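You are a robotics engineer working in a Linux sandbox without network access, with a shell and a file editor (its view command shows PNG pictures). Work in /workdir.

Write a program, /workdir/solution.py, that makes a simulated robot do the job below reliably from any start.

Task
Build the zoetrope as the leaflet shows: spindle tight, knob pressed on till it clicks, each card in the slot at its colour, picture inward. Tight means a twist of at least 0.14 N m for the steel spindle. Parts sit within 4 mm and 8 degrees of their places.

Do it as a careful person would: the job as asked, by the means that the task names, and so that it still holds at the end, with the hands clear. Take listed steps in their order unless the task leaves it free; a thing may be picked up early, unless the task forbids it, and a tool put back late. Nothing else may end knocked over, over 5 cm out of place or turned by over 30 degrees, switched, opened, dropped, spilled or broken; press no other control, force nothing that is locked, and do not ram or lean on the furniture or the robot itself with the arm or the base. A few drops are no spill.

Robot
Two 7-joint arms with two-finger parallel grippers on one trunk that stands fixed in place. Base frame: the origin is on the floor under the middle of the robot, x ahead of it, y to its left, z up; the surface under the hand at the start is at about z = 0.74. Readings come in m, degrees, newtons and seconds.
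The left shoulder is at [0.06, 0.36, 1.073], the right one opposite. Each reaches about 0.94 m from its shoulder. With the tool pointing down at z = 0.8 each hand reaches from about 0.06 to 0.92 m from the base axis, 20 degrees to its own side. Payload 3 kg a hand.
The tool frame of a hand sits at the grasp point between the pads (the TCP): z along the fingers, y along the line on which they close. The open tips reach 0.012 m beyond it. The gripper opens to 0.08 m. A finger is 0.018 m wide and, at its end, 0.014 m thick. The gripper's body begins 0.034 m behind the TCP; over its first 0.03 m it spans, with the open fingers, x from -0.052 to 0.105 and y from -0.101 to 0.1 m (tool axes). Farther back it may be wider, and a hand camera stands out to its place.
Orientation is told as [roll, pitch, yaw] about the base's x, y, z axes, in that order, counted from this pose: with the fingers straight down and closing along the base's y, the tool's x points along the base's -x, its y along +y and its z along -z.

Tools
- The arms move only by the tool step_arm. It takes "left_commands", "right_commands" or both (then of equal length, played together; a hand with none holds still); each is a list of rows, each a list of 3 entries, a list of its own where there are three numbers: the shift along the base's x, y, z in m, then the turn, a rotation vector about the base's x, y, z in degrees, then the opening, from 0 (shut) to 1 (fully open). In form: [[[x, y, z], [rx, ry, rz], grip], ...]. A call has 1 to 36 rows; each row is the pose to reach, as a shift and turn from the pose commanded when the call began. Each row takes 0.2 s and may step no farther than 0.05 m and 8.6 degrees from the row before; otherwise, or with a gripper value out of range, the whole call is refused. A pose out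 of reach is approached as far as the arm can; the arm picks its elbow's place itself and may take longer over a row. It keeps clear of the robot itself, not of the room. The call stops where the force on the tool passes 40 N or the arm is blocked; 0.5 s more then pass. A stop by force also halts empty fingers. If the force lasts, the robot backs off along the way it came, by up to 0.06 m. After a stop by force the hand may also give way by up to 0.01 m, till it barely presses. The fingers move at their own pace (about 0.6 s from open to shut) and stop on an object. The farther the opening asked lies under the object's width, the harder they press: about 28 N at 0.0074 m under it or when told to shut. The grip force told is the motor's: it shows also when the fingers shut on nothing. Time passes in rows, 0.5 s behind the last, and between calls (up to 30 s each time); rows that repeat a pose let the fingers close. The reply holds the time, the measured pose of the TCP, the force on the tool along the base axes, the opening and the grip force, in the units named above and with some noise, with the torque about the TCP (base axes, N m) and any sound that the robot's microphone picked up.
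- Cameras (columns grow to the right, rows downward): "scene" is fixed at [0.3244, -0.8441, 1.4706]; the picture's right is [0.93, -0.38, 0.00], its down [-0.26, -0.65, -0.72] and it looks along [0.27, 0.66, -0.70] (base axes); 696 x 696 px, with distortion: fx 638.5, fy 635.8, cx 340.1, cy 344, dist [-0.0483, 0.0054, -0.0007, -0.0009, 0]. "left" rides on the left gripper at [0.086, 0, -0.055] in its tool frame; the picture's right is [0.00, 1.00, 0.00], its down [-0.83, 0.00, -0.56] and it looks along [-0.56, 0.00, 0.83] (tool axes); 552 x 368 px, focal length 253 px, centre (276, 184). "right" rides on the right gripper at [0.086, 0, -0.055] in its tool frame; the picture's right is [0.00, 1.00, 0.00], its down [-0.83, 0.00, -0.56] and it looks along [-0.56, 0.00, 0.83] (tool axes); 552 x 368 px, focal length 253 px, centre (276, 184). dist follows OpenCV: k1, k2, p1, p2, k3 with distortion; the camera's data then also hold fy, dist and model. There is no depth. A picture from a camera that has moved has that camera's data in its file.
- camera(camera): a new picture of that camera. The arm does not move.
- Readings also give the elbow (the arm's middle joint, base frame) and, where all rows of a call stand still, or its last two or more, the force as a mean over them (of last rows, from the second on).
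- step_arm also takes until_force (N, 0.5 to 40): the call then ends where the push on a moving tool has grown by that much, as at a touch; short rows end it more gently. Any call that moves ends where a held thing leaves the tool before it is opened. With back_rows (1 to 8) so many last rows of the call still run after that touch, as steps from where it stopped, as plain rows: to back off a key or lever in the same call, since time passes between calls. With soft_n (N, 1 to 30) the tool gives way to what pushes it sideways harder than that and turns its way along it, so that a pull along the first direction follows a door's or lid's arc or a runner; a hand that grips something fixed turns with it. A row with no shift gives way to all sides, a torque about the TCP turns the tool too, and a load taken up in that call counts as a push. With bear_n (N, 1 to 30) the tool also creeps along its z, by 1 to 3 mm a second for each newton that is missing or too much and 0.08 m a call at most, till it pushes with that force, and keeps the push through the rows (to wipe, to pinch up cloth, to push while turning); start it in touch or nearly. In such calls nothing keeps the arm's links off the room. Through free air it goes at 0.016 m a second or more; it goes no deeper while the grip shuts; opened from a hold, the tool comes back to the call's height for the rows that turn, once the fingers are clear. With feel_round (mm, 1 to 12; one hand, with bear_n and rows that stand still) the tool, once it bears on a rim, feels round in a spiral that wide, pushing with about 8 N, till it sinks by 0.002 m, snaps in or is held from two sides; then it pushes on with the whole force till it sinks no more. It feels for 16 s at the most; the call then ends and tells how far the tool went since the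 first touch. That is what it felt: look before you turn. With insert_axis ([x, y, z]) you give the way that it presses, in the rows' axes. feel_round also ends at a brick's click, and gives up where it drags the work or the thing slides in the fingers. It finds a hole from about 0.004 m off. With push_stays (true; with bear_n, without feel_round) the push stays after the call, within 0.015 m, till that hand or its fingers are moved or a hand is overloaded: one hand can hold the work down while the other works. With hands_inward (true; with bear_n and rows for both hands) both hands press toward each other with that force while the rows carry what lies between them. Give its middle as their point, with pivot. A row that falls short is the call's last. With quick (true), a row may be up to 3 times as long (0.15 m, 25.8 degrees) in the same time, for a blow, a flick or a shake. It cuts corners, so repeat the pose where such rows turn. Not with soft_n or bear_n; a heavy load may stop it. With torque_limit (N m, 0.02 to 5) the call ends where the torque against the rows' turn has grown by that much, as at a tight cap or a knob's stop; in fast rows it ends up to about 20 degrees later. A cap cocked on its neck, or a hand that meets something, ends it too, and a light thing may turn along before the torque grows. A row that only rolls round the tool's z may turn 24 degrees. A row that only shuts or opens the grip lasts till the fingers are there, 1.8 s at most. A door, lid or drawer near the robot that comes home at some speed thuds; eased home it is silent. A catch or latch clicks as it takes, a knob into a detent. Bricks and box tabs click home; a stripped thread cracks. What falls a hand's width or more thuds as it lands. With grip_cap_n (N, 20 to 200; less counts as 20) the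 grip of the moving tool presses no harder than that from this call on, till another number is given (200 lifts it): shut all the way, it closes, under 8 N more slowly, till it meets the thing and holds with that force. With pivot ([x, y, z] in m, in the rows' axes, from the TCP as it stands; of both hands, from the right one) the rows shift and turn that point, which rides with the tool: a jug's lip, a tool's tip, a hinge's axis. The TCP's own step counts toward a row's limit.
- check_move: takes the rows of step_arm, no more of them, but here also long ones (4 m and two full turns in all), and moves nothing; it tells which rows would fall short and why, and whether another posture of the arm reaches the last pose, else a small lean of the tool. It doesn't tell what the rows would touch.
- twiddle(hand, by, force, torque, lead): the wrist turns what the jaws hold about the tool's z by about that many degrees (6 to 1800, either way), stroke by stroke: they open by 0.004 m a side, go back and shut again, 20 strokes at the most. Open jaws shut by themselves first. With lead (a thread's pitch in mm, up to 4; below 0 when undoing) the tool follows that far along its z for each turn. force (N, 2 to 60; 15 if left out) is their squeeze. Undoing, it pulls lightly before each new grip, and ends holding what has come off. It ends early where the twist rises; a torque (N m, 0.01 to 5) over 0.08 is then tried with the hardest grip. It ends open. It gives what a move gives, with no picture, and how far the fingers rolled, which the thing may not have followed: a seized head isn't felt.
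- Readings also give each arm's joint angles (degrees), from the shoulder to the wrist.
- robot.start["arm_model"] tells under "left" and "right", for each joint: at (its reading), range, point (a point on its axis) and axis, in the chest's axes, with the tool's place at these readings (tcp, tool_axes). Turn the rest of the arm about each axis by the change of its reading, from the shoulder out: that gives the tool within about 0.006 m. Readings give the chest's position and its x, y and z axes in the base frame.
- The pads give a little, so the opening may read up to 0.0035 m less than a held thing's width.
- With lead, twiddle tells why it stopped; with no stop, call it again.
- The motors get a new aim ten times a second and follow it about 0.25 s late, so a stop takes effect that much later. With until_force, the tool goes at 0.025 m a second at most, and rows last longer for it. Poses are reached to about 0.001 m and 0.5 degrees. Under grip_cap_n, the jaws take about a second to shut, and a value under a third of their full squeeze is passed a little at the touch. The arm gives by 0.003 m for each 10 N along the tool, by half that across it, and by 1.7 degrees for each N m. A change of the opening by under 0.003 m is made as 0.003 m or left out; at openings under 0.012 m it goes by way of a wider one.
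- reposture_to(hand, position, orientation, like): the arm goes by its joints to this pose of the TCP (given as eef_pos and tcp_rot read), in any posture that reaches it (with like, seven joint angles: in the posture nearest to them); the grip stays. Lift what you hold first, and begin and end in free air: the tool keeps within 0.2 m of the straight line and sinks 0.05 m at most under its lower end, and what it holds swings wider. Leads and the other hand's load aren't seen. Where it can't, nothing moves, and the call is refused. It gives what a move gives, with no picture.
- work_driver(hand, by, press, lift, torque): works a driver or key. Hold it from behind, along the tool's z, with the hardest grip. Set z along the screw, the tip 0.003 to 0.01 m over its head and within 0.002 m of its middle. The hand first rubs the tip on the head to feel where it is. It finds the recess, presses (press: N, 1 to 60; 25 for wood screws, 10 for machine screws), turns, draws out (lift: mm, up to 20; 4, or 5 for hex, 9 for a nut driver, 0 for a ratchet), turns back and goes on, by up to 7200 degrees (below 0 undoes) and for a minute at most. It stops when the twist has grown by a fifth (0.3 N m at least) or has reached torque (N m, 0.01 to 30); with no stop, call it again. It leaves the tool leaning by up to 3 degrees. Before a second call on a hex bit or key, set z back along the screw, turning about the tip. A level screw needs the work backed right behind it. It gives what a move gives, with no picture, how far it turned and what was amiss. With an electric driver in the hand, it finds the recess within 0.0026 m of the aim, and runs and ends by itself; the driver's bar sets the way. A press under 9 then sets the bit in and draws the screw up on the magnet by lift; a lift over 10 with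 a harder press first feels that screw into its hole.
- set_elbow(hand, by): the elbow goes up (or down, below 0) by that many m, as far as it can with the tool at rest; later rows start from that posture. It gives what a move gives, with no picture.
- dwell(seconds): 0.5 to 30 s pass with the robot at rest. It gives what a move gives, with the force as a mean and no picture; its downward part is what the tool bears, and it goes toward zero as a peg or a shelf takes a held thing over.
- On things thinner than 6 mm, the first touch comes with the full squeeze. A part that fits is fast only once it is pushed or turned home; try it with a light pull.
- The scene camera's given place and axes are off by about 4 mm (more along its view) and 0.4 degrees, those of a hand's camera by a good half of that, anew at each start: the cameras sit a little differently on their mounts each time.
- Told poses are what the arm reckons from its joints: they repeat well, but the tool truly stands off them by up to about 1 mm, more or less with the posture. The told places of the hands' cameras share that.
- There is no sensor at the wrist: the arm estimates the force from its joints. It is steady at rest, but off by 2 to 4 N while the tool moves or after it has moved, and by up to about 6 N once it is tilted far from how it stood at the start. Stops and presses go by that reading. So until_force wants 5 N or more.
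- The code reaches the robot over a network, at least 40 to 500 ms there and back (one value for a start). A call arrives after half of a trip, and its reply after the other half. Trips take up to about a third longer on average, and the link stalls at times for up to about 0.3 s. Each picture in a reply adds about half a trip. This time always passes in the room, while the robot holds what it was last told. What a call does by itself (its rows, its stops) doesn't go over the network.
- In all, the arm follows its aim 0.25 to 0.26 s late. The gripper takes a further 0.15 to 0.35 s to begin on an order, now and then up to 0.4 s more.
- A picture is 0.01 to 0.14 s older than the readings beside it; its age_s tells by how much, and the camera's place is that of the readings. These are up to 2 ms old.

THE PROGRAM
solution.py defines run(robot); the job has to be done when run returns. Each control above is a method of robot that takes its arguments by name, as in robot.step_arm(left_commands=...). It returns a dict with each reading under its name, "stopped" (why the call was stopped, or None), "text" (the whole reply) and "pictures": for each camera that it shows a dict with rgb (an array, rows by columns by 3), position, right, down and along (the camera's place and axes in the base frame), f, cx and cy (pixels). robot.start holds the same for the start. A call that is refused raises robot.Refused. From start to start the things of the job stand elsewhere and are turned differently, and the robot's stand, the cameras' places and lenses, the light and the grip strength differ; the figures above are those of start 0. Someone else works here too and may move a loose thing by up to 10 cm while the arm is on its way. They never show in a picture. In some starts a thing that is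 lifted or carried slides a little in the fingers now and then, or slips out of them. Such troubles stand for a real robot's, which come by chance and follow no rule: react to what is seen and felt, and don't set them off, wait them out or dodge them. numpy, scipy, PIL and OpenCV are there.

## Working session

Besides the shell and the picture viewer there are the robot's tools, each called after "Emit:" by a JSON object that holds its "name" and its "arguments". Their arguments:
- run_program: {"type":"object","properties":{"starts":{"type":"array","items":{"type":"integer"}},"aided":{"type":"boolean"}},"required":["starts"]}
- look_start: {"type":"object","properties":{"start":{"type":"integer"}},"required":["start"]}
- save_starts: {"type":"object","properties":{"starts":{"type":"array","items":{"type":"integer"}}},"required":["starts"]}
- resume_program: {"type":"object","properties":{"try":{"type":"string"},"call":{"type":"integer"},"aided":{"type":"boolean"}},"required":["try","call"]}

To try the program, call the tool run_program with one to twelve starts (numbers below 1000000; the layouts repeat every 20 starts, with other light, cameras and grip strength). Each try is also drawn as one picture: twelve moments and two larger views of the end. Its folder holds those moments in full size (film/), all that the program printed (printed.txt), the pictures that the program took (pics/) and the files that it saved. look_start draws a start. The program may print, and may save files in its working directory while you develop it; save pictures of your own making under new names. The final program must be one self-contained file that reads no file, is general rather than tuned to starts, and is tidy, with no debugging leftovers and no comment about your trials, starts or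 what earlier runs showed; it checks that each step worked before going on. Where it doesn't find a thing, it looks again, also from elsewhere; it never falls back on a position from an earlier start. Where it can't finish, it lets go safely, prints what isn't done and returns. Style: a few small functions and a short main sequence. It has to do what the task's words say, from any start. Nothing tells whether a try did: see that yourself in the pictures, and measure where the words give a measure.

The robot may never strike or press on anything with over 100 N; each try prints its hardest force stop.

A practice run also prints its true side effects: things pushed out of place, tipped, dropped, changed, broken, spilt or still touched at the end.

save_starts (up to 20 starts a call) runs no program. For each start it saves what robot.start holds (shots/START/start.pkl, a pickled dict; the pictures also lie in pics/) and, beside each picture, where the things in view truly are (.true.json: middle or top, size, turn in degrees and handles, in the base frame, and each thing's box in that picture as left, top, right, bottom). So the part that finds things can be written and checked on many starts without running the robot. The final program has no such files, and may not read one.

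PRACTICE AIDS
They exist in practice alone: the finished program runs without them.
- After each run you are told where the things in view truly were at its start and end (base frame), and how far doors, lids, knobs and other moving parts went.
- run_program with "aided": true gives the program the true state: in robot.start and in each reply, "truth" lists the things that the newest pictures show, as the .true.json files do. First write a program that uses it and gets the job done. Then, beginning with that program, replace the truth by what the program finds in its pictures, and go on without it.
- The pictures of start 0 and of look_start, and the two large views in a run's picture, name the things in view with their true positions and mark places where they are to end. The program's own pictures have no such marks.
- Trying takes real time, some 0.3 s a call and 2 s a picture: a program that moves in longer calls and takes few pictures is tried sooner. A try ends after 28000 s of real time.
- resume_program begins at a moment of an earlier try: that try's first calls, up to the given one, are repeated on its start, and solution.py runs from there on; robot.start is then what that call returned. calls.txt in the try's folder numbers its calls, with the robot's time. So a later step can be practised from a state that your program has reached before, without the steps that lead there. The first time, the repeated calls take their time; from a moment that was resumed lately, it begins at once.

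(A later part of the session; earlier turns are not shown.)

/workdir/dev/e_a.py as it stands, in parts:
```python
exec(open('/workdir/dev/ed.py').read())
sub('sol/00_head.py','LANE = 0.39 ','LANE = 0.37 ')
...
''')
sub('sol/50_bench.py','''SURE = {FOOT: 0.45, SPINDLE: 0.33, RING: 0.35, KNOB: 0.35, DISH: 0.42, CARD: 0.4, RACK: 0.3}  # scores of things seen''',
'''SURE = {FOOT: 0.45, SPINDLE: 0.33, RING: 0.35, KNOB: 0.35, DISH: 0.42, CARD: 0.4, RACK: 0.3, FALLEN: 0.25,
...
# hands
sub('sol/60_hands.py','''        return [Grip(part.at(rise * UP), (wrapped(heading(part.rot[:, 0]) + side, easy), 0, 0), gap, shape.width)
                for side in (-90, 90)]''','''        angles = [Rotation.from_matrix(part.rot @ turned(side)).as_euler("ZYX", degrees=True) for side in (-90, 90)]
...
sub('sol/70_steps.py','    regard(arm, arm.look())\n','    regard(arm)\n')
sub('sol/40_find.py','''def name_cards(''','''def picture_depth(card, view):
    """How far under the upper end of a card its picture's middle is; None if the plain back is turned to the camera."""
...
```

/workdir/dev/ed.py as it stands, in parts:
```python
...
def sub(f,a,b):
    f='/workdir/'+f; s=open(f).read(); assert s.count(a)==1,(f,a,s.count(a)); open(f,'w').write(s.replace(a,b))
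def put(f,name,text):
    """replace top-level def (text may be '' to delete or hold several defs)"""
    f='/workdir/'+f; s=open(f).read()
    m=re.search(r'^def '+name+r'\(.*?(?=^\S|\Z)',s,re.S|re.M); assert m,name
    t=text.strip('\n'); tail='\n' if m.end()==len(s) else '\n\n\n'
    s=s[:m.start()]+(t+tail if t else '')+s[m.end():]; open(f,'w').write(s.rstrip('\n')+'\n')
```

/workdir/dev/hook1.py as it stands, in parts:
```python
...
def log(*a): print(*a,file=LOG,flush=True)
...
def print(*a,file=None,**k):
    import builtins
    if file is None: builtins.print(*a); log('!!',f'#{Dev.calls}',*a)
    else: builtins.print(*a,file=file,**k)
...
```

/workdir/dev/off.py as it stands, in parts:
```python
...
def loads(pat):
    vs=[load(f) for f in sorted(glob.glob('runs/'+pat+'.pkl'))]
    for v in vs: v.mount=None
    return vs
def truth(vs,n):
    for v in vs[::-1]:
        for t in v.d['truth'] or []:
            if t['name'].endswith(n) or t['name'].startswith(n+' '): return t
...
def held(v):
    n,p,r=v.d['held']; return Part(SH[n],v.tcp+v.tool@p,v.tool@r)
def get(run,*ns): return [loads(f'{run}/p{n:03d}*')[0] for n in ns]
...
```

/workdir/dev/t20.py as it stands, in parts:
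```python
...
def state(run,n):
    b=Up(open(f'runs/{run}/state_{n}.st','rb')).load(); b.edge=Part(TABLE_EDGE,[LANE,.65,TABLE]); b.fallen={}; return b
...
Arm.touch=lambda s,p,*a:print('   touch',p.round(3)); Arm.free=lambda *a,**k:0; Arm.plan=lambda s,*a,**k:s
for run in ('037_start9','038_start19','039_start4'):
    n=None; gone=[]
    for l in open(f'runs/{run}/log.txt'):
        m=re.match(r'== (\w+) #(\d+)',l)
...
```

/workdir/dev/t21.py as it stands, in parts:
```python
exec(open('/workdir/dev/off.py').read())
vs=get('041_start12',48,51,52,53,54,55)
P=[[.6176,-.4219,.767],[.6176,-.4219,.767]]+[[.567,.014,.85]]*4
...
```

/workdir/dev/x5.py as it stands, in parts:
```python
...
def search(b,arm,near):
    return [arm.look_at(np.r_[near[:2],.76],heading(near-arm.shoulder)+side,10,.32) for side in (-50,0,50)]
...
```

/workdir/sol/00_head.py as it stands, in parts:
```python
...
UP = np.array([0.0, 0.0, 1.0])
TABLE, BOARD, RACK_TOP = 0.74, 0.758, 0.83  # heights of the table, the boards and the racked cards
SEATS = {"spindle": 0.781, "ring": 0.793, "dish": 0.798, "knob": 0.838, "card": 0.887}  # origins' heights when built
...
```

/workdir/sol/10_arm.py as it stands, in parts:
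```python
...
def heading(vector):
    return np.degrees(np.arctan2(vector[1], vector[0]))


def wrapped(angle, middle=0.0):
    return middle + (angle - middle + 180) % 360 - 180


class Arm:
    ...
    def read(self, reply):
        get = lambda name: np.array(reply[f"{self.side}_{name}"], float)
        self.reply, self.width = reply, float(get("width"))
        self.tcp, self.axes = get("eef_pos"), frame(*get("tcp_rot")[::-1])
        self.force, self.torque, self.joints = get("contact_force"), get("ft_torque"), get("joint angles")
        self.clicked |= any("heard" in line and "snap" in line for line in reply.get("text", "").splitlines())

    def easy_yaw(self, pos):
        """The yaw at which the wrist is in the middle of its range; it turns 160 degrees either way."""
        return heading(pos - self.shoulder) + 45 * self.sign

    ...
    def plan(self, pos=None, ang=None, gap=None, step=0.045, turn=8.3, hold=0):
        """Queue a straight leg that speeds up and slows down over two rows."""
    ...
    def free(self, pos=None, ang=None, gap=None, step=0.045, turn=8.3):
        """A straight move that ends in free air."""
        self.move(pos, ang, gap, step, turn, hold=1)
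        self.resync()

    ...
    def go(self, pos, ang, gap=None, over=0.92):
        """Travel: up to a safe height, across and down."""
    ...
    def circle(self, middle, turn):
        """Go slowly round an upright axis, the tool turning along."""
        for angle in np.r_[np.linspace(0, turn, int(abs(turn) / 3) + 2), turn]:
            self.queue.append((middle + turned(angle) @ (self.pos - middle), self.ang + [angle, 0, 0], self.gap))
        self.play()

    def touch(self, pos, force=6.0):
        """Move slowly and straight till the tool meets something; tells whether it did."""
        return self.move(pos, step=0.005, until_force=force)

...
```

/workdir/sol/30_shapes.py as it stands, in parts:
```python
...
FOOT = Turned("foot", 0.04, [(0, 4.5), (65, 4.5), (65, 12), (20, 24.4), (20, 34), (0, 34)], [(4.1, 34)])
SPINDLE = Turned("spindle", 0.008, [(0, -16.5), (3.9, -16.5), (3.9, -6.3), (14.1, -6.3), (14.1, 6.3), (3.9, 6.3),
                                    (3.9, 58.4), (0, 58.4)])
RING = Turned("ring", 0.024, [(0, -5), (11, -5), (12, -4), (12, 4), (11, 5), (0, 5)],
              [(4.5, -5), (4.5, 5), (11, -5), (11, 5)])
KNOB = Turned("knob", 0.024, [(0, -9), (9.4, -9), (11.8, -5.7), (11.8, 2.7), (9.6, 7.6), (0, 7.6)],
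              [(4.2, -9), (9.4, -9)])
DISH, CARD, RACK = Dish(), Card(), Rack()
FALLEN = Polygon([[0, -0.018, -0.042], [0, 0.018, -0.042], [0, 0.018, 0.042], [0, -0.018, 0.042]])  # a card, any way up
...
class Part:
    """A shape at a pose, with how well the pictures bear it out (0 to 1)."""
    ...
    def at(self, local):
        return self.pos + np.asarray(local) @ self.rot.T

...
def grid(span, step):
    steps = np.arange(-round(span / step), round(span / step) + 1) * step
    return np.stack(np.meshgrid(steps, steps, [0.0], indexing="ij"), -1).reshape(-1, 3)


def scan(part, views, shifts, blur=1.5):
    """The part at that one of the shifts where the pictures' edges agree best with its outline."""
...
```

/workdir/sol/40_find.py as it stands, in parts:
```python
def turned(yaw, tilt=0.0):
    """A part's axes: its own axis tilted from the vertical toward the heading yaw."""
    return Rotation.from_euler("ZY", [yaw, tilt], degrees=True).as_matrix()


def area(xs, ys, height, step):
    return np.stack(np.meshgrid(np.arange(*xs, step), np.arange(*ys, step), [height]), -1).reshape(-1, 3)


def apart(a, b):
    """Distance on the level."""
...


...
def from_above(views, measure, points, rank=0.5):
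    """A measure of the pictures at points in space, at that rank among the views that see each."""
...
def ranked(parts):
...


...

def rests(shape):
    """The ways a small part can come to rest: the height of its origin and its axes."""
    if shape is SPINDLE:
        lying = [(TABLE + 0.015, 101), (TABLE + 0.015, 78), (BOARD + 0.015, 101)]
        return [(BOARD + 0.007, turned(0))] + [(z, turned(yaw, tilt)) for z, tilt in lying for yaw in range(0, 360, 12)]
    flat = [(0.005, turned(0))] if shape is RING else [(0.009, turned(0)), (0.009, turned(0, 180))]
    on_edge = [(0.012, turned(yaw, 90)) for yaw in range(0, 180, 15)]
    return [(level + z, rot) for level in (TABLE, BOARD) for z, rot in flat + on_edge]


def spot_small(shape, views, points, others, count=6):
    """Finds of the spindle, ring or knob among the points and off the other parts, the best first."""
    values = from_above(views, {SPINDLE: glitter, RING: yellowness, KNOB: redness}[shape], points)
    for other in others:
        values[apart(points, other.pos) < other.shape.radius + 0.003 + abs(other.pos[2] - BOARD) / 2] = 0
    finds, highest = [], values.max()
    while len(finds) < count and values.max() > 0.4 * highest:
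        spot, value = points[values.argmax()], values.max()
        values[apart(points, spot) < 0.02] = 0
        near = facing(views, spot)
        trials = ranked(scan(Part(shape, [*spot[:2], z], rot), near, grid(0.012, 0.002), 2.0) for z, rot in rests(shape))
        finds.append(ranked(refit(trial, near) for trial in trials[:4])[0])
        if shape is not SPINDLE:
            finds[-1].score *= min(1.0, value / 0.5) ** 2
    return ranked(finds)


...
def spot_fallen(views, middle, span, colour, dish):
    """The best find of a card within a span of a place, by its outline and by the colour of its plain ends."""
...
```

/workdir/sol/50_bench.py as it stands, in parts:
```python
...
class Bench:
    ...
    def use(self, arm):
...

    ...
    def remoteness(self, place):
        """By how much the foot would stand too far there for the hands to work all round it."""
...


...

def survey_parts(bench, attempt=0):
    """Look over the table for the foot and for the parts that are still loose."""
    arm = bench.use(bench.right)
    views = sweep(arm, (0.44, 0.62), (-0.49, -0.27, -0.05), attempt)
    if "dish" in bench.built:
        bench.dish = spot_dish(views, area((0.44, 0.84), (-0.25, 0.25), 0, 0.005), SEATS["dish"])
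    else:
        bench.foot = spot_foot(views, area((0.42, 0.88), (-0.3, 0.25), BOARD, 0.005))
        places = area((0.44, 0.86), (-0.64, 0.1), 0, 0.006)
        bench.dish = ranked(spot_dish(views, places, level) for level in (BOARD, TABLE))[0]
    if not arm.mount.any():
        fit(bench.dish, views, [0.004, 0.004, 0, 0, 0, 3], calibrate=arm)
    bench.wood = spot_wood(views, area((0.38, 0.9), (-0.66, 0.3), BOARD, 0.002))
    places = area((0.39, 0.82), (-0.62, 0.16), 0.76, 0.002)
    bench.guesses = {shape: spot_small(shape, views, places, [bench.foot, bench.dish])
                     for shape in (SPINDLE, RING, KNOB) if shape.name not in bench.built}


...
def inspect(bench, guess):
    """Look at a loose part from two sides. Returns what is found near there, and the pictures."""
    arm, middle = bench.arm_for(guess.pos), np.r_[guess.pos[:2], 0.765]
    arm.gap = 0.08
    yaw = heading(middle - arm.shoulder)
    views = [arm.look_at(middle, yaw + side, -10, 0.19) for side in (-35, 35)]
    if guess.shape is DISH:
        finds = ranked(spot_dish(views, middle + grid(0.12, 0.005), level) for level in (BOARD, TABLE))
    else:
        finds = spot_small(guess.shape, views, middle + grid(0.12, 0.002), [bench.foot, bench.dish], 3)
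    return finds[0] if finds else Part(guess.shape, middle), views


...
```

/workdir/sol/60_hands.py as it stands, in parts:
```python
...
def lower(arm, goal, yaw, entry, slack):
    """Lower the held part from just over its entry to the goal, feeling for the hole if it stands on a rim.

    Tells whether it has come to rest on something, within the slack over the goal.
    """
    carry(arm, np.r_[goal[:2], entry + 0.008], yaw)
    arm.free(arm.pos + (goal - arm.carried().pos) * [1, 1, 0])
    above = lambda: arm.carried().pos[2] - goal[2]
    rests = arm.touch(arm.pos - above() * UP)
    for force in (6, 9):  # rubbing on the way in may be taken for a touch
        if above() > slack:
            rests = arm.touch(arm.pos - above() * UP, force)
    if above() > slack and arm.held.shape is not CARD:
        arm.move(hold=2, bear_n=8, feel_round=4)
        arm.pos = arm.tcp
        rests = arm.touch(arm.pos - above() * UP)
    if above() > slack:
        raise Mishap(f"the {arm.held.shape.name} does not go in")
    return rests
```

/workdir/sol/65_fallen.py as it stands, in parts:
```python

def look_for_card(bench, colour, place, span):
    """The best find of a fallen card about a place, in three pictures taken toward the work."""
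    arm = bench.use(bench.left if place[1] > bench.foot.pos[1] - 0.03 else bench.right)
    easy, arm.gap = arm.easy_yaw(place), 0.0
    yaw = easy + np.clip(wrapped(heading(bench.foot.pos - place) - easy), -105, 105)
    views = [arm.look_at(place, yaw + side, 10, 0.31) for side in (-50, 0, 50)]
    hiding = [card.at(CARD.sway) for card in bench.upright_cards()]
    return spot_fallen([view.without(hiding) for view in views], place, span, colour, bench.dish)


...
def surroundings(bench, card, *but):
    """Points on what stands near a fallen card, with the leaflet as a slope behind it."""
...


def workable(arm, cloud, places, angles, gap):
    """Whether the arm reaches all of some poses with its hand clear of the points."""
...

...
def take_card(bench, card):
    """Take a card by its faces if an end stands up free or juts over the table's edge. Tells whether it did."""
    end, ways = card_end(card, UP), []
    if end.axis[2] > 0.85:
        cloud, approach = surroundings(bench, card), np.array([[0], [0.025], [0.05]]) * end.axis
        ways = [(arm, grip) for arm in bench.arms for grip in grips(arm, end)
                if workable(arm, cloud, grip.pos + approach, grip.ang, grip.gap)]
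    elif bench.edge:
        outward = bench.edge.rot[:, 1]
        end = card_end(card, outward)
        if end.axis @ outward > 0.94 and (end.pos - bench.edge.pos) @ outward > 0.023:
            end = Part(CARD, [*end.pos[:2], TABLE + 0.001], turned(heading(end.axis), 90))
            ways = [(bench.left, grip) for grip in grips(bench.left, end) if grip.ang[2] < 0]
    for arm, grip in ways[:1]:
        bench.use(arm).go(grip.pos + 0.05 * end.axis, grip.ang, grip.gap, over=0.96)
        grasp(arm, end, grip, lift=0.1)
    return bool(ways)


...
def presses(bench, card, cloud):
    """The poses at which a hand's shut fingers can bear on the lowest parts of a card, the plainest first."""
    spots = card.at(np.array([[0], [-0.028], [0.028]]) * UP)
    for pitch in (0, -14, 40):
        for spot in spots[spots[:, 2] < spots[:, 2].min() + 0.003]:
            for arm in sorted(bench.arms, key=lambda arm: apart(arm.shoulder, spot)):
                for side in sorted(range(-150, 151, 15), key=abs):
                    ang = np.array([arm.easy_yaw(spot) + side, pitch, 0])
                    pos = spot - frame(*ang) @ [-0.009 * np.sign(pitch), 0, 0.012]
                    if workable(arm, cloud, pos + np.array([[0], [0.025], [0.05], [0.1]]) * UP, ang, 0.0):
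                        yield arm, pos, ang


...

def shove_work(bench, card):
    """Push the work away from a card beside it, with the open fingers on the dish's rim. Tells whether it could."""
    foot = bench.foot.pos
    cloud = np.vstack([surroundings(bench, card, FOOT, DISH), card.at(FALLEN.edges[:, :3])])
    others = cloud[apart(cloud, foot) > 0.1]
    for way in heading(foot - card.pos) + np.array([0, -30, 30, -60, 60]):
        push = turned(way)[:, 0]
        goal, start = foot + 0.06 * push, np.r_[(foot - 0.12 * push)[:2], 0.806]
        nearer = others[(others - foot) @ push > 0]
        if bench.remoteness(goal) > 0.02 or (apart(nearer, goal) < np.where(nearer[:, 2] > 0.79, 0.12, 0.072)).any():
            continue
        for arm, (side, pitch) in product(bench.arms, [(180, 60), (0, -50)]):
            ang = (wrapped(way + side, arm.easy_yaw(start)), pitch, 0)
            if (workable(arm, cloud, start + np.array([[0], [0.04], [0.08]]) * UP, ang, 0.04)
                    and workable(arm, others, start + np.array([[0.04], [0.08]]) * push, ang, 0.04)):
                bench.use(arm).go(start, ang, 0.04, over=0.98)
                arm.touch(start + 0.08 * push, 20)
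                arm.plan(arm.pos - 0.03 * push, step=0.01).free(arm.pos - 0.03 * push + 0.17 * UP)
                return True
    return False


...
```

```bash
cd /workdir; python - <<'EOF'
exec(open('/workdir/dev/ed.py').read())
put('sol/65_fallen.py','shove_work','''
def shove_work(bench, card):
    """Push the work away from a card beside it, with the open fingers on the dish's rim. Tells whether it could."""
    foot = bench.foot.pos
    cloud = np.vstack([surroundings(bench, card, FOOT, DISH), card.at(FALLEN.edges[:, :3])])
    others, sides = cloud[apart(cloud, foot) > 0.11], sorted(range(-75, 76, 15), key=abs)
    for limit, side, arm, (yaw, pitch, height) in product((0.01, 0.045), sides, bench.arms, SHOVES):
        push = turned(heading(foot - card.pos) + side)[:, 0]
        goal, start = foot + 0.06 * push, np.r_[(foot - 0.115 * push)[:2], height]
        ahead, ang = others[(others - foot) @ push > 0], (wrapped(heading(push) + yaw, arm.easy_yaw(start)), pitch, 0)
        if (bench.remoteness(goal) < limit and (apart(ahead, goal) > np.where(ahead[:, 2] > 0.79, 0.12, 0.072)).all()
                and workable(arm, cloud, start + np.outer([0, 0.04, 0.08], UP), ang, 0.06)
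                and workable(arm, others, start + np.outer([0.04, 0.08], push), ang, 0.06)):
            bench.use(arm).go(start, ang, 0.06, over=0.98)
            arm.touch(start + 0.078 * push, 20)
            arm.plan(arm.pos - 0.02 * push, step=0.01).free(arm.pos - 0.02 * push + 0.17 * UP)
            return True
    return False
''')
sub('sol/65_fallen.py','''

def look_for_card(''','''

SHOVES = [(180, 60, 0.806), (0, -47, 0.812)]  # a hand at the dish's rim: its yaw from the push, pitch and height


def look_for_card(''')
sub('sol/65_fallen.py','np.array([[0], [0.025], [0.05]]) * end.axis','np.outer([0, 0.025, 0.05], end.axis)')
sub('sol/65_fallen.py','np.array([[0], [-0.028], [0.028]]) * UP','np.outer([0, -0.028, 0.028], UP)')
sub('sol/65_fallen.py','np.array([[0], [0.025], [0.05], [0.1]]) * UP','np.outer([0, 0.025, 0.05, 0.1], UP)')
sub('sol/60_hands.py','''    for force in (6, 9):  # rubbing on the way in may be taken for a touch
        if above() > slack:
            rests = arm.touch(arm.pos - above() * UP, force)
    if above() > slack and arm.held.shape is not CARD:
''','''    for force in (6, 9) if arm.held.shape is CARD else (6,):  # rubbing on the way in may be taken for a touch
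        if above() > slack:
            rests = arm.touch(arm.pos - above() * UP, force)
    if above() > slack and arm.held.shape is not CARD:
''')
# knob in the dish
sub('sol/40_find.py','''def rests(shape):
    """The ways a small part can come to rest: the height of its origin and its axes."""''','''def rests(shape, levels):
    """The ways a small part can come to rest: the height of its origin and its axes."""''')
sub('sol/40_find.py','for level in (TABLE, BOARD) for z, rot in flat','for level in levels for z, rot in flat')
sub('sol/40_find.py','''def spot_small(shape, views, points, others, count=6):
    """Finds of the spindle, ring or knob among the points and off the other parts, the best first."""
    values = from_above(views, {SPINDLE: glitter, RING: yellowness, KNOB: redness}[shape], points)
    for other in others:
        values[apart(points, other.pos) < other.shape.radius + 0.003 + abs(other.pos[2] - BOARD) / 2] = 0
''','''def spot_small(shape, views, points, levels, count):
    """Finds of the spindle, ring or knob among the points, on any of the levels."""
    values = from_above(views, {SPINDLE: glitter, RING: yellowness, KNOB: redness}[shape], points)
''')
sub('sol/40_find.py','''        trials = ranked(scan(Part(shape, [*spot[:2], z], rot), near, grid(0.012, 0.002), 2.0) for z, rot in rests(shape))
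''','''        trials = ranked(scan(Part(shape, [*spot[:2], z], rot), near, grid(0.012, 0.002), 2.0)
                        for z, rot in rests(shape, levels))
''')
sub('sol/40_find.py','''            finds[-1].score *= min(1.0, value / 0.5) ** 2
    return ranked(finds)''','''            finds[-1].score *= min(1.0, value / 0.5) ** 2
    return finds''')
sub('sol/50_bench.py','''def survey_parts(''','''def spot_loose(bench, shape, views, places, count):
    """Finds of a small part at the places beside the foot and the dish, or in the mounted dish; the best first."""
    for part in bench.foot, bench.dish:
        places = places[apart(places, part.pos) > part.shape.radius + 0.003 + abs(part.pos[2] - BOARD) / 2]
    finds = spot_small(shape, views, places, (TABLE, BOARD), count)
    if "dish" in bench.built:
        floor = np.vstack([circle(radius, 0.014)[:, :3] for radius in np.arange(0.026, 0.06, 0.003)])
        finds += spot_small(shape, views, bench.dish.at(floor), [SEATS["dish"] + 0.005], 3)
    return ranked(finds)


def survey_parts(''')
sub('sol/50_bench.py','''{shape: spot_small(shape, views, places, [bench.foot, bench.dish])
''','''{shape: spot_loose(bench, shape, views, places, 6)
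''')
sub('sol/50_bench.py','np.r_[guess.pos[:2], 0.765]','np.r_[guess.pos[:2], np.clip(guess.pos[2], 0.765, 0.81)]')
sub('sol/50_bench.py','finds = spot_small(guess.shape, views, middle + grid(0.12, 0.002), [bench.foot, bench.dish], 3)',
 'finds = spot_loose(bench, guess.shape, views, np.r_[middle[:2], 0.765] + grid(0.12, 0.002), 3)')
EOF
cat > dev/t23.py <<'EOF'
s=open('/workdir/dev/t20.py').read(); exec(s[:s.index("for run in (")])
b=state('041_start5',322); b.cards.pop('teal'); vs=get('041_start5',86,87,88); t=truth(vs,'teal'); d=truth(vs,'dish'); b.dish=Part(DISH,[*d['centre'][:2],.798],turned(d['yaw']+90))
card=spot_fallen(vs,np.array(t['centre']),.012,'teal',b.dish); print(shove_work(b,card))
b=state('041_start12',202); b.dish.pos[:2]=.567,.013
for ns in (range(60,66),(53,54),(54,55)):
    vs=get('041_start12',*ns); print([(f.pos.round(3),f.axis.round(1),round(f.score,2)) for f in spot_loose(b,KNOB,vs,area((0.39, 0.82), (-0.62, 0.16), 0.76, 0.002),3)][:3])
# false finds on an empty dish
import re
for run in sorted(glob.glob('runs/041_*'))+sorted(glob.glob('runs/031_*')):
    vs=loads(run[5:]+'/p*_looks_over'); k=[l for l in open(run+'/log.txt') if l.startswith('== knob')]
    if not k: continue
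    n=int(re.search(r'#(\d+)',k[0])[1]); b=state(run[5:],n); vs=[v for v in vs if v.d['call']<=n][-1:]
    print(run[5:],[round(float(f.score),2) for f in spot_loose(b,KNOB,vs,area((0.39, 0.4), (-0.62, -0.6), 0.76, 0.002),3)],end=' ')
EOF
python dev/t23.py
```

```text
   go left [0.588 0.098 0.812] [-66. -47.   0.]
   touch [0.619 0.027 0.812]
True
[(array([0.591, 0.037, 0.812]), array([ 0.,  0., -1.]), np.float64(0.68)), (array([ 0.581, -0.043,  0.815]), array([ 1. , -0.2, -0.1]), np.float64(0.48)), (array([0.55 , 0.064, 0.815]), array([0.3, 0.9, 0.4]), np.float64(0.46))]
[(array([0.591, 0.038, 0.812]), array([ 0.,  0., -1.]), np.float64(0.67)), (array([ 0.579, -0.043,  0.816]), array([0.5, 0.9, 0.1]), np.float64(0.43)), (array([0.552, 0.066, 0.814]), array([ 0.4,  0.8, -0.4]), np.float64(0.41))]
[(array([0.59 , 0.037, 0.812]), array([ 0.,  0., -1.]), np.float64(0.65)), (array([ 0.581, -0.044,  0.812]), array([0., 0., 1.]), np.float64(0.46)), (array([0.553, 0.066, 0.814]), array([-0.2,  1. , -0.2]), np.float64(0.42))]
041_start0 [0.52, 0.49, 0.48] 041_start11 [0.5, 0.5, 0.44] 041_start12 [0.54, 0.49, 0.42] 041_start13 [0.53, 0.51, 0.49, 0.0] 041_start14 [0.58, 0.49, 0.43] 041_start5 [0.54, 0.51, 0.5] 041_start6 [0.57, 0.47, 0.45] 041_start8 [0.58, 0.48, 0.47] 031_start1 [0.55, 0.5, 0.48] 031_start10 [0.51, 0.49, 0.38] 031_start17 [0.53, 0.51, 0.44] 031_start18 [0.52, 0.5, 0.49] 031_start19 [0.52, 0.52, 0.5] 031_start4 [0.5, 0.48, 0.45] 031_start7 [0.52, 0.47, 0.42] 031_start9 [0.52, 0.51, 0.5] 
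```

```bash
cd /workdir; wc -l sol/*.py; cat sol/00_head.py sol/10_arm.py; cat dev/t23.py
```

```text
   38 sol/00_head.py
  181 sol/10_arm.py
   63 sol/20_view.py
  209 sol/30_shapes.py
  230 sol/40_find.py
  212 sol/50_bench.py
  234 sol/60_hands.py
  174 sol/65_fallen.py
  247 sol/70_steps.py
   57 sol/90_main.py
 1645 total
"""Builds the zoetrope: spindle, brass ring, dish, knob, then the twelve cards.

Every part is found and measured with the hands' cameras, by fitting its outline to the pictures.
Lengths are in metres and angles in degrees; a tool's orientation is (yaw, pitch, roll).
"""
from collections import namedtuple
from contextlib import suppress
from copy import copy
from itertools import product

import cv2
import numpy as np
from scipy.optimize import least_squares, linear_sum_assignment
from scipy.spatial.transform import Rotation

UP = np.array([0.0, 0.0, 1.0])
TABLE, BOARD, RACK_TOP = 0.74, 0.758, 0.83  # heights of the table, the boards and the racked cards
SEATS = {"spindle": 0.781, "ring": 0.793, "dish": 0.798, "knob": 0.838, "card": 0.887}  # origins' heights when built
SPINDLE_TIP, THREAD, PITCH, SLOT_RING = 0.84, 0.0085, 0.00125, 0.079
COLOURS = {  # in the leaflet's order, which is the dots' order clockwise; as L, a, b
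    "red": (48, 59, 34), "orange": (64, 33, 57), "yellow": (82, -5, 73), "green": (51, -42, 30),
    "teal": (55, -29, -10), "blue": (40, 18, -53), "purple": (43, 39, -43), "pink": (74, 36, -5),
    "brown": (38, 15, 23), "grey": (61, -1, -3), "white": (89, 0, 0), "black": (23, 0, -2)}
TONES = np.array(list(COLOURS.values()), float)
PICTURE = 19  # the least difference in hue between a card and its picture
FEED = 105  # the heading, from the dish's middle, of the slot that is being filled
LANE = 0.37  # the x of the free lane along the table's front
CAMERA = np.array([0.0856, 0.0, -0.0546])  # in the tool frame
SIGHT = np.array([-0.5619, 0.0, 0.8272])
FINGER = [(0.0005, 0.0105), (0.014, 0.0105), (0.017, -0.008), (0.028, -0.028), (0.028, -0.045), (0.0005, -0.045)]


class Mishap(Exception):
    """A step did not go as it should; it may be tried again."""


class Blocked(Exception):
    """A step cannot be done as things stand; it is left for later."""


def frame(yaw, pitch=0.0, roll=0.0):
    """Tool axes (columns) for the given angles; a pitch over 0 raises the camera's side."""
    turn = Rotation.from_euler("ZYX", [yaw, pitch, roll], degrees=True)
    return turn.as_matrix() @ np.diag([-1.0, 1.0, -1.0])


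def heading(vector):
    return np.degrees(np.arctan2(vector[1], vector[0]))


def wrapped(angle, middle=0.0):
    return middle + (angle - middle + 180) % 360 - 180


class Arm:
    """One arm: tracks its commanded pose, its camera's mount and what it holds."""

    def __init__(self, robot, side):
        self.robot, self.side, self.queue = robot, side, []
        self.sign = 1 if side == "right" else -1
        self.shoulder, self.home = np.array([[0.06, -0.36, 1.073], [0.38, -0.38, 0.99]]) * [1, self.sign, 1]
        self.mount, self.shifts = np.zeros(6), []
        self.held, self.looks, self.grip_width, self.clicked = None, None, 0.0, False
        self.read(robot.start)
        self.pos, self.rot, self.gap = self.tcp, self.axes, self.width
        self.ang = np.array(robot.start[side + "_tcp_rot"][::-1], float)

    def read(self, reply):
        get = lambda name: np.array(reply[f"{self.side}_{name}"], float)
        self.reply, self.width = reply, float(get("width"))
        self.tcp, self.axes = get("eef_pos"), frame(*get("tcp_rot")[::-1])
        self.force, self.torque, self.joints = get("contact_force"), get("ft_torque"), get("joint angles")
        self.clicked |= any("heard" in line and "snap" in line for line in reply.get("text", "").splitlines())

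    def easy_yaw(self, pos):
        """The yaw at which the wrist is in the middle of its range; it turns 160 degrees either way."""
        return heading(pos - self.shoulder) + 45 * self.sign

    def spare(self, pos, ang=(0.0,)):
        """How much farther than to this pose the arm could stretch."""
        along = frame(*ang)[:, 2]
        wrist = pos - 0.207 * along - self.shoulder
        return 0.719 - np.hypot(np.linalg.norm(np.cross(wrist, along)) - 0.088, wrist @ along)

    def plan(self, pos=None, ang=None, gap=None, step=0.045, turn=8.3, hold=0):
        """Queue a straight leg that speeds up and slows down over two rows."""
        pos0, ang0, gap0 = self.queue[-1] if self.queue else (self.pos, self.ang, self.gap)
        pos = pos0 if pos is None else np.array(pos, float)
        ang = ang0 if ang is None else np.r_[ang, 0.0, 0.0][:3]
        gap = gap0 if gap is None else gap
        length = max(np.linalg.norm(pos - pos0) / step, np.linalg.norm(ang - ang0) / turn)
        for count in range(1, 999):
            share = np.minimum(np.minimum(np.arange(count), np.arange(count)[::-1]) + 1.0, 3.0)
            if length * share.max() <= share.sum():
                break
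        for s in np.r_[np.cumsum(share) / share.sum(), np.ones(hold)]:
            self.queue.append((pos0 + s * (pos - pos0), ang0 + s * (ang - ang0), gap))
        return self

    def play(self, **options):
        """Send the queued rows. Tells whether they ended at a touch; any other stop is a mishap."""
        queue, self.queue = self.queue, []
        while queue:
            count = 1
            while count < min(36, len(queue)) and np.linalg.norm(queue[count][1] - self.ang) < 175:
                count += 1
            part, queue, start = queue[:count], queue[count:], self.pos
            rows = [[list(pos - self.pos),
                     list(Rotation.from_matrix(frame(*ang) @ self.rot.T).as_rotvec(degrees=True)),
                     float(np.clip(gap / 0.08, 0, 1))] for pos, ang, gap in part]
            self.read(self.robot.step_arm(**{self.side + "_commands": rows}, **options))
            self.pos, self.ang, self.gap = part[-1]
            self.rot, stopped = frame(*self.ang), self.reply["stopped"]
            if stopped and "row's line" in stopped:
                way = unit(self.pos - start)
                self.pos = start + way * (way @ (self.tcp - start))
                return True
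            if stopped or any(key.startswith(self.side + " hand out of reach") for key in self.reply):
                short = np.linalg.norm(self.pos - self.tcp) > 0.004 or np.linalg.norm(self.rot - self.axes) > 0.07
                self.halt([ang for _, ang, _ in part])
                if (stopped or short) and "feel_round" not in options:
                    raise Mishap(f"the {self.side} arm " + (stopped or "does not reach"))
        return False

    def halt(self, guesses):
        """After a stop the commanded pose is the measured one; its angles are near one of the guesses."""
        miss = lambda ang: (frame(*ang) - self.axes).ravel()
        near = min(guesses, key=lambda ang: np.linalg.norm(miss(ang)))
        self.pos, self.rot, self.ang = self.tcp, self.axes, least_squares(miss, near).x

    def move(self, pos=None, ang=None, gap=None, step=0.045, turn=8.3, hold=0, **options):
        return self.plan(pos, ang, gap, step, turn, hold).play(**options)

    def resync(self):
        """In free air the commanded pose is the measured one, but for the motors' small error."""
        miss, twist = self.tcp - self.pos, Rotation.from_matrix(self.axes @ self.rot.T).as_rotvec()
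        self.pos = self.pos + miss * (1.0 if np.linalg.norm(miss) > 0.0013 else 0.3)
        self.rot = Rotation.from_rotvec(twist * (1.0 if np.linalg.norm(twist) > 0.018 else 0.3)).as_matrix() @ self.rot

    def free(self, pos=None, ang=None, gap=None, step=0.045, turn=8.3):
        """A straight move that ends in free air."""
        self.move(pos, ang, gap, step, turn, hold=1)
        self.resync()

    def reposture(self, pos, ang):
        """Go by the joints to a pose high over the table, in the arm's natural posture."""
        bearing, ang = heading(pos - self.shoulder), np.r_[ang, 0.0, 0.0][:3]
        like = [bearing * self.sign, 20, 0, 120, 0, 50, (bearing - ang[0]) * self.sign]
        self.read(self.robot.reposture_to(hand=self.side, position=list(pos), orientation=list(ang[::-1]), like=like))
        self.pos, self.rot, self.ang = self.tcp, self.axes, ang
        if self.reply["stopped"]:
            roll, pitch, yaw = self.reply[self.side + "_tcp_rot"]
            self.halt([[wrapped(yaw, heading(self.tcp - self.shoulder) - self.joints[6] * self.sign), pitch, roll]])
            raise Mishap(f"the {self.side} arm " + self.reply["stopped"])

    def swing(self, pos, ang):
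        """Reposture to a pose, by way of an easy one if there is no direct way."""
        high = np.r_[pos[:2], 1.04]
        for detour in [], [(high, [self.easy_yaw(high)])], [(self.home + 0.05 * UP, [0])]:
            with suppress(self.robot.Refused):
                for pose in detour + [(pos, ang)]:
                    self.reposture(*pose)
                return
        raise Mishap(f"the {self.side} arm finds no way")

    def unwind(self, twist=80):
        """Bring the arm back to its natural posture if its upper part has twisted out of it."""
        if abs(self.joints[2]) > twist:
            self.free([*self.pos[:2], max(self.pos[2], 1.03)])
            with suppress(self.robot.Refused):
                self.reposture(self.pos, self.ang)

    def go(self, pos, ang, gap=None, over=0.92):
        """Travel: up to a safe height, across and down."""
        ang = np.r_[ang, 0.0, 0.0][:3]
        if np.linalg.norm((pos - self.pos)[:2]) > 0.015 or np.linalg.norm(ang - self.ang) > 15:
            self.unwind()
            if self.pos[2] < over - 0.005:
                self.plan([*self.pos[:2], over])
            if pos[2] < over - 0.005:
                self.plan([*pos[:2], over], ang, gap)
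        self.free(pos, ang, gap)

    def circle(self, middle, turn):
        """Go slowly round an upright axis, the tool turning along."""
        for angle in np.r_[np.linspace(0, turn, int(abs(turn) / 3) + 2), turn]:
            self.queue.append((middle + turned(angle) @ (self.pos - middle), self.ang + [angle, 0, 0], self.gap))
        self.play()

    def touch(self, pos, force=6.0):
        """Move slowly and straight till the tool meets something; tells whether it did."""
        return self.move(pos, step=0.005, until_force=force)

    def jaws(self, gap, **options):
        self.move(gap=gap, **options)

    def park(self):
        self.free([*self.pos[:2], max(self.pos[2], 0.99)])
        self.swing(self.home, [0])

    def look(self):
        return View(self, self.robot.camera(camera=self.side)["pictures"][self.side])

    def look_at(self, point, yaw, pitch, distance):
        """Aim the camera at a point, more aslant if the arm does not reach otherwise."""
        place = lambda: point - frame(yaw, pitch) @ (CAMERA + distance * SIGHT)
        while pitch > -20 and self.spare(place(), (yaw, pitch)) < 0.015:
            pitch -= 5
        self.go(place(), (yaw, pitch), over=0.86)
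        return self.look()

    def in_tool(self, part):
        """A part's pose in the tool frame, centred between the pads."""
        return Part(part.shape, (part.pos - self.tcp) @ self.axes * [1, 0, 1], self.axes.T @ part.rot, part.score)

    def carried(self, part=None):
        """The held part, or another pose in the tool frame, in the base frame."""
        part = part or self.held
        return Part(part.shape, self.tcp + self.axes @ part.pos, self.axes @ part.rot)
s=open('/workdir/dev/t20.py').read(); exec(s[:s.index("for run in (")])
b=state('041_start5',322); b.cards.pop('teal'); vs=get('041_start5',86,87,88); t=truth(vs,'teal'); d=truth(vs,'dish'); b.dish=Part(DISH,[*d['centre'][:2],.798],turned(d['yaw']+90))
card=spot_fallen(vs,np.array(t['centre']),.012,'teal',b.dish); print(shove_work(b,card))
b=state('041_start12',202); b.dish.pos[:2]=.567,.013
for ns in (range(60,66),(53,54),(54,55)):
    vs=get('041_start12',*ns); print([(f.pos.round(3),f.axis.round(1),round(f.score,2)) for f in spot_loose(b,KNOB,vs,area((0.39, 0.82), (-0.62, 0.16), 0.76, 0.002),3)][:3])
# false finds on an empty dish
import re
for run in sorted(glob.glob('runs/041_*'))+sorted(glob.glob('runs/031_*')):
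    vs=loads(run[5:]+'/p*_looks_over'); k=[l for l in open(run+'/log.txt') if l.startswith('== knob')]
    if not k: continue
    n=int(re.search(r'#(\d+)',k[0])[1]); b=state(run[5:],n); vs=[v for v in vs if v.d['call']<=n][-1:]
    print(run[5:],[round(float(f.score),2) for f in spot_loose(b,KNOB,vs,area((0.39, 0.4), (-0.62, -0.6), 0.76, 0.002),3)],end=' ')
```

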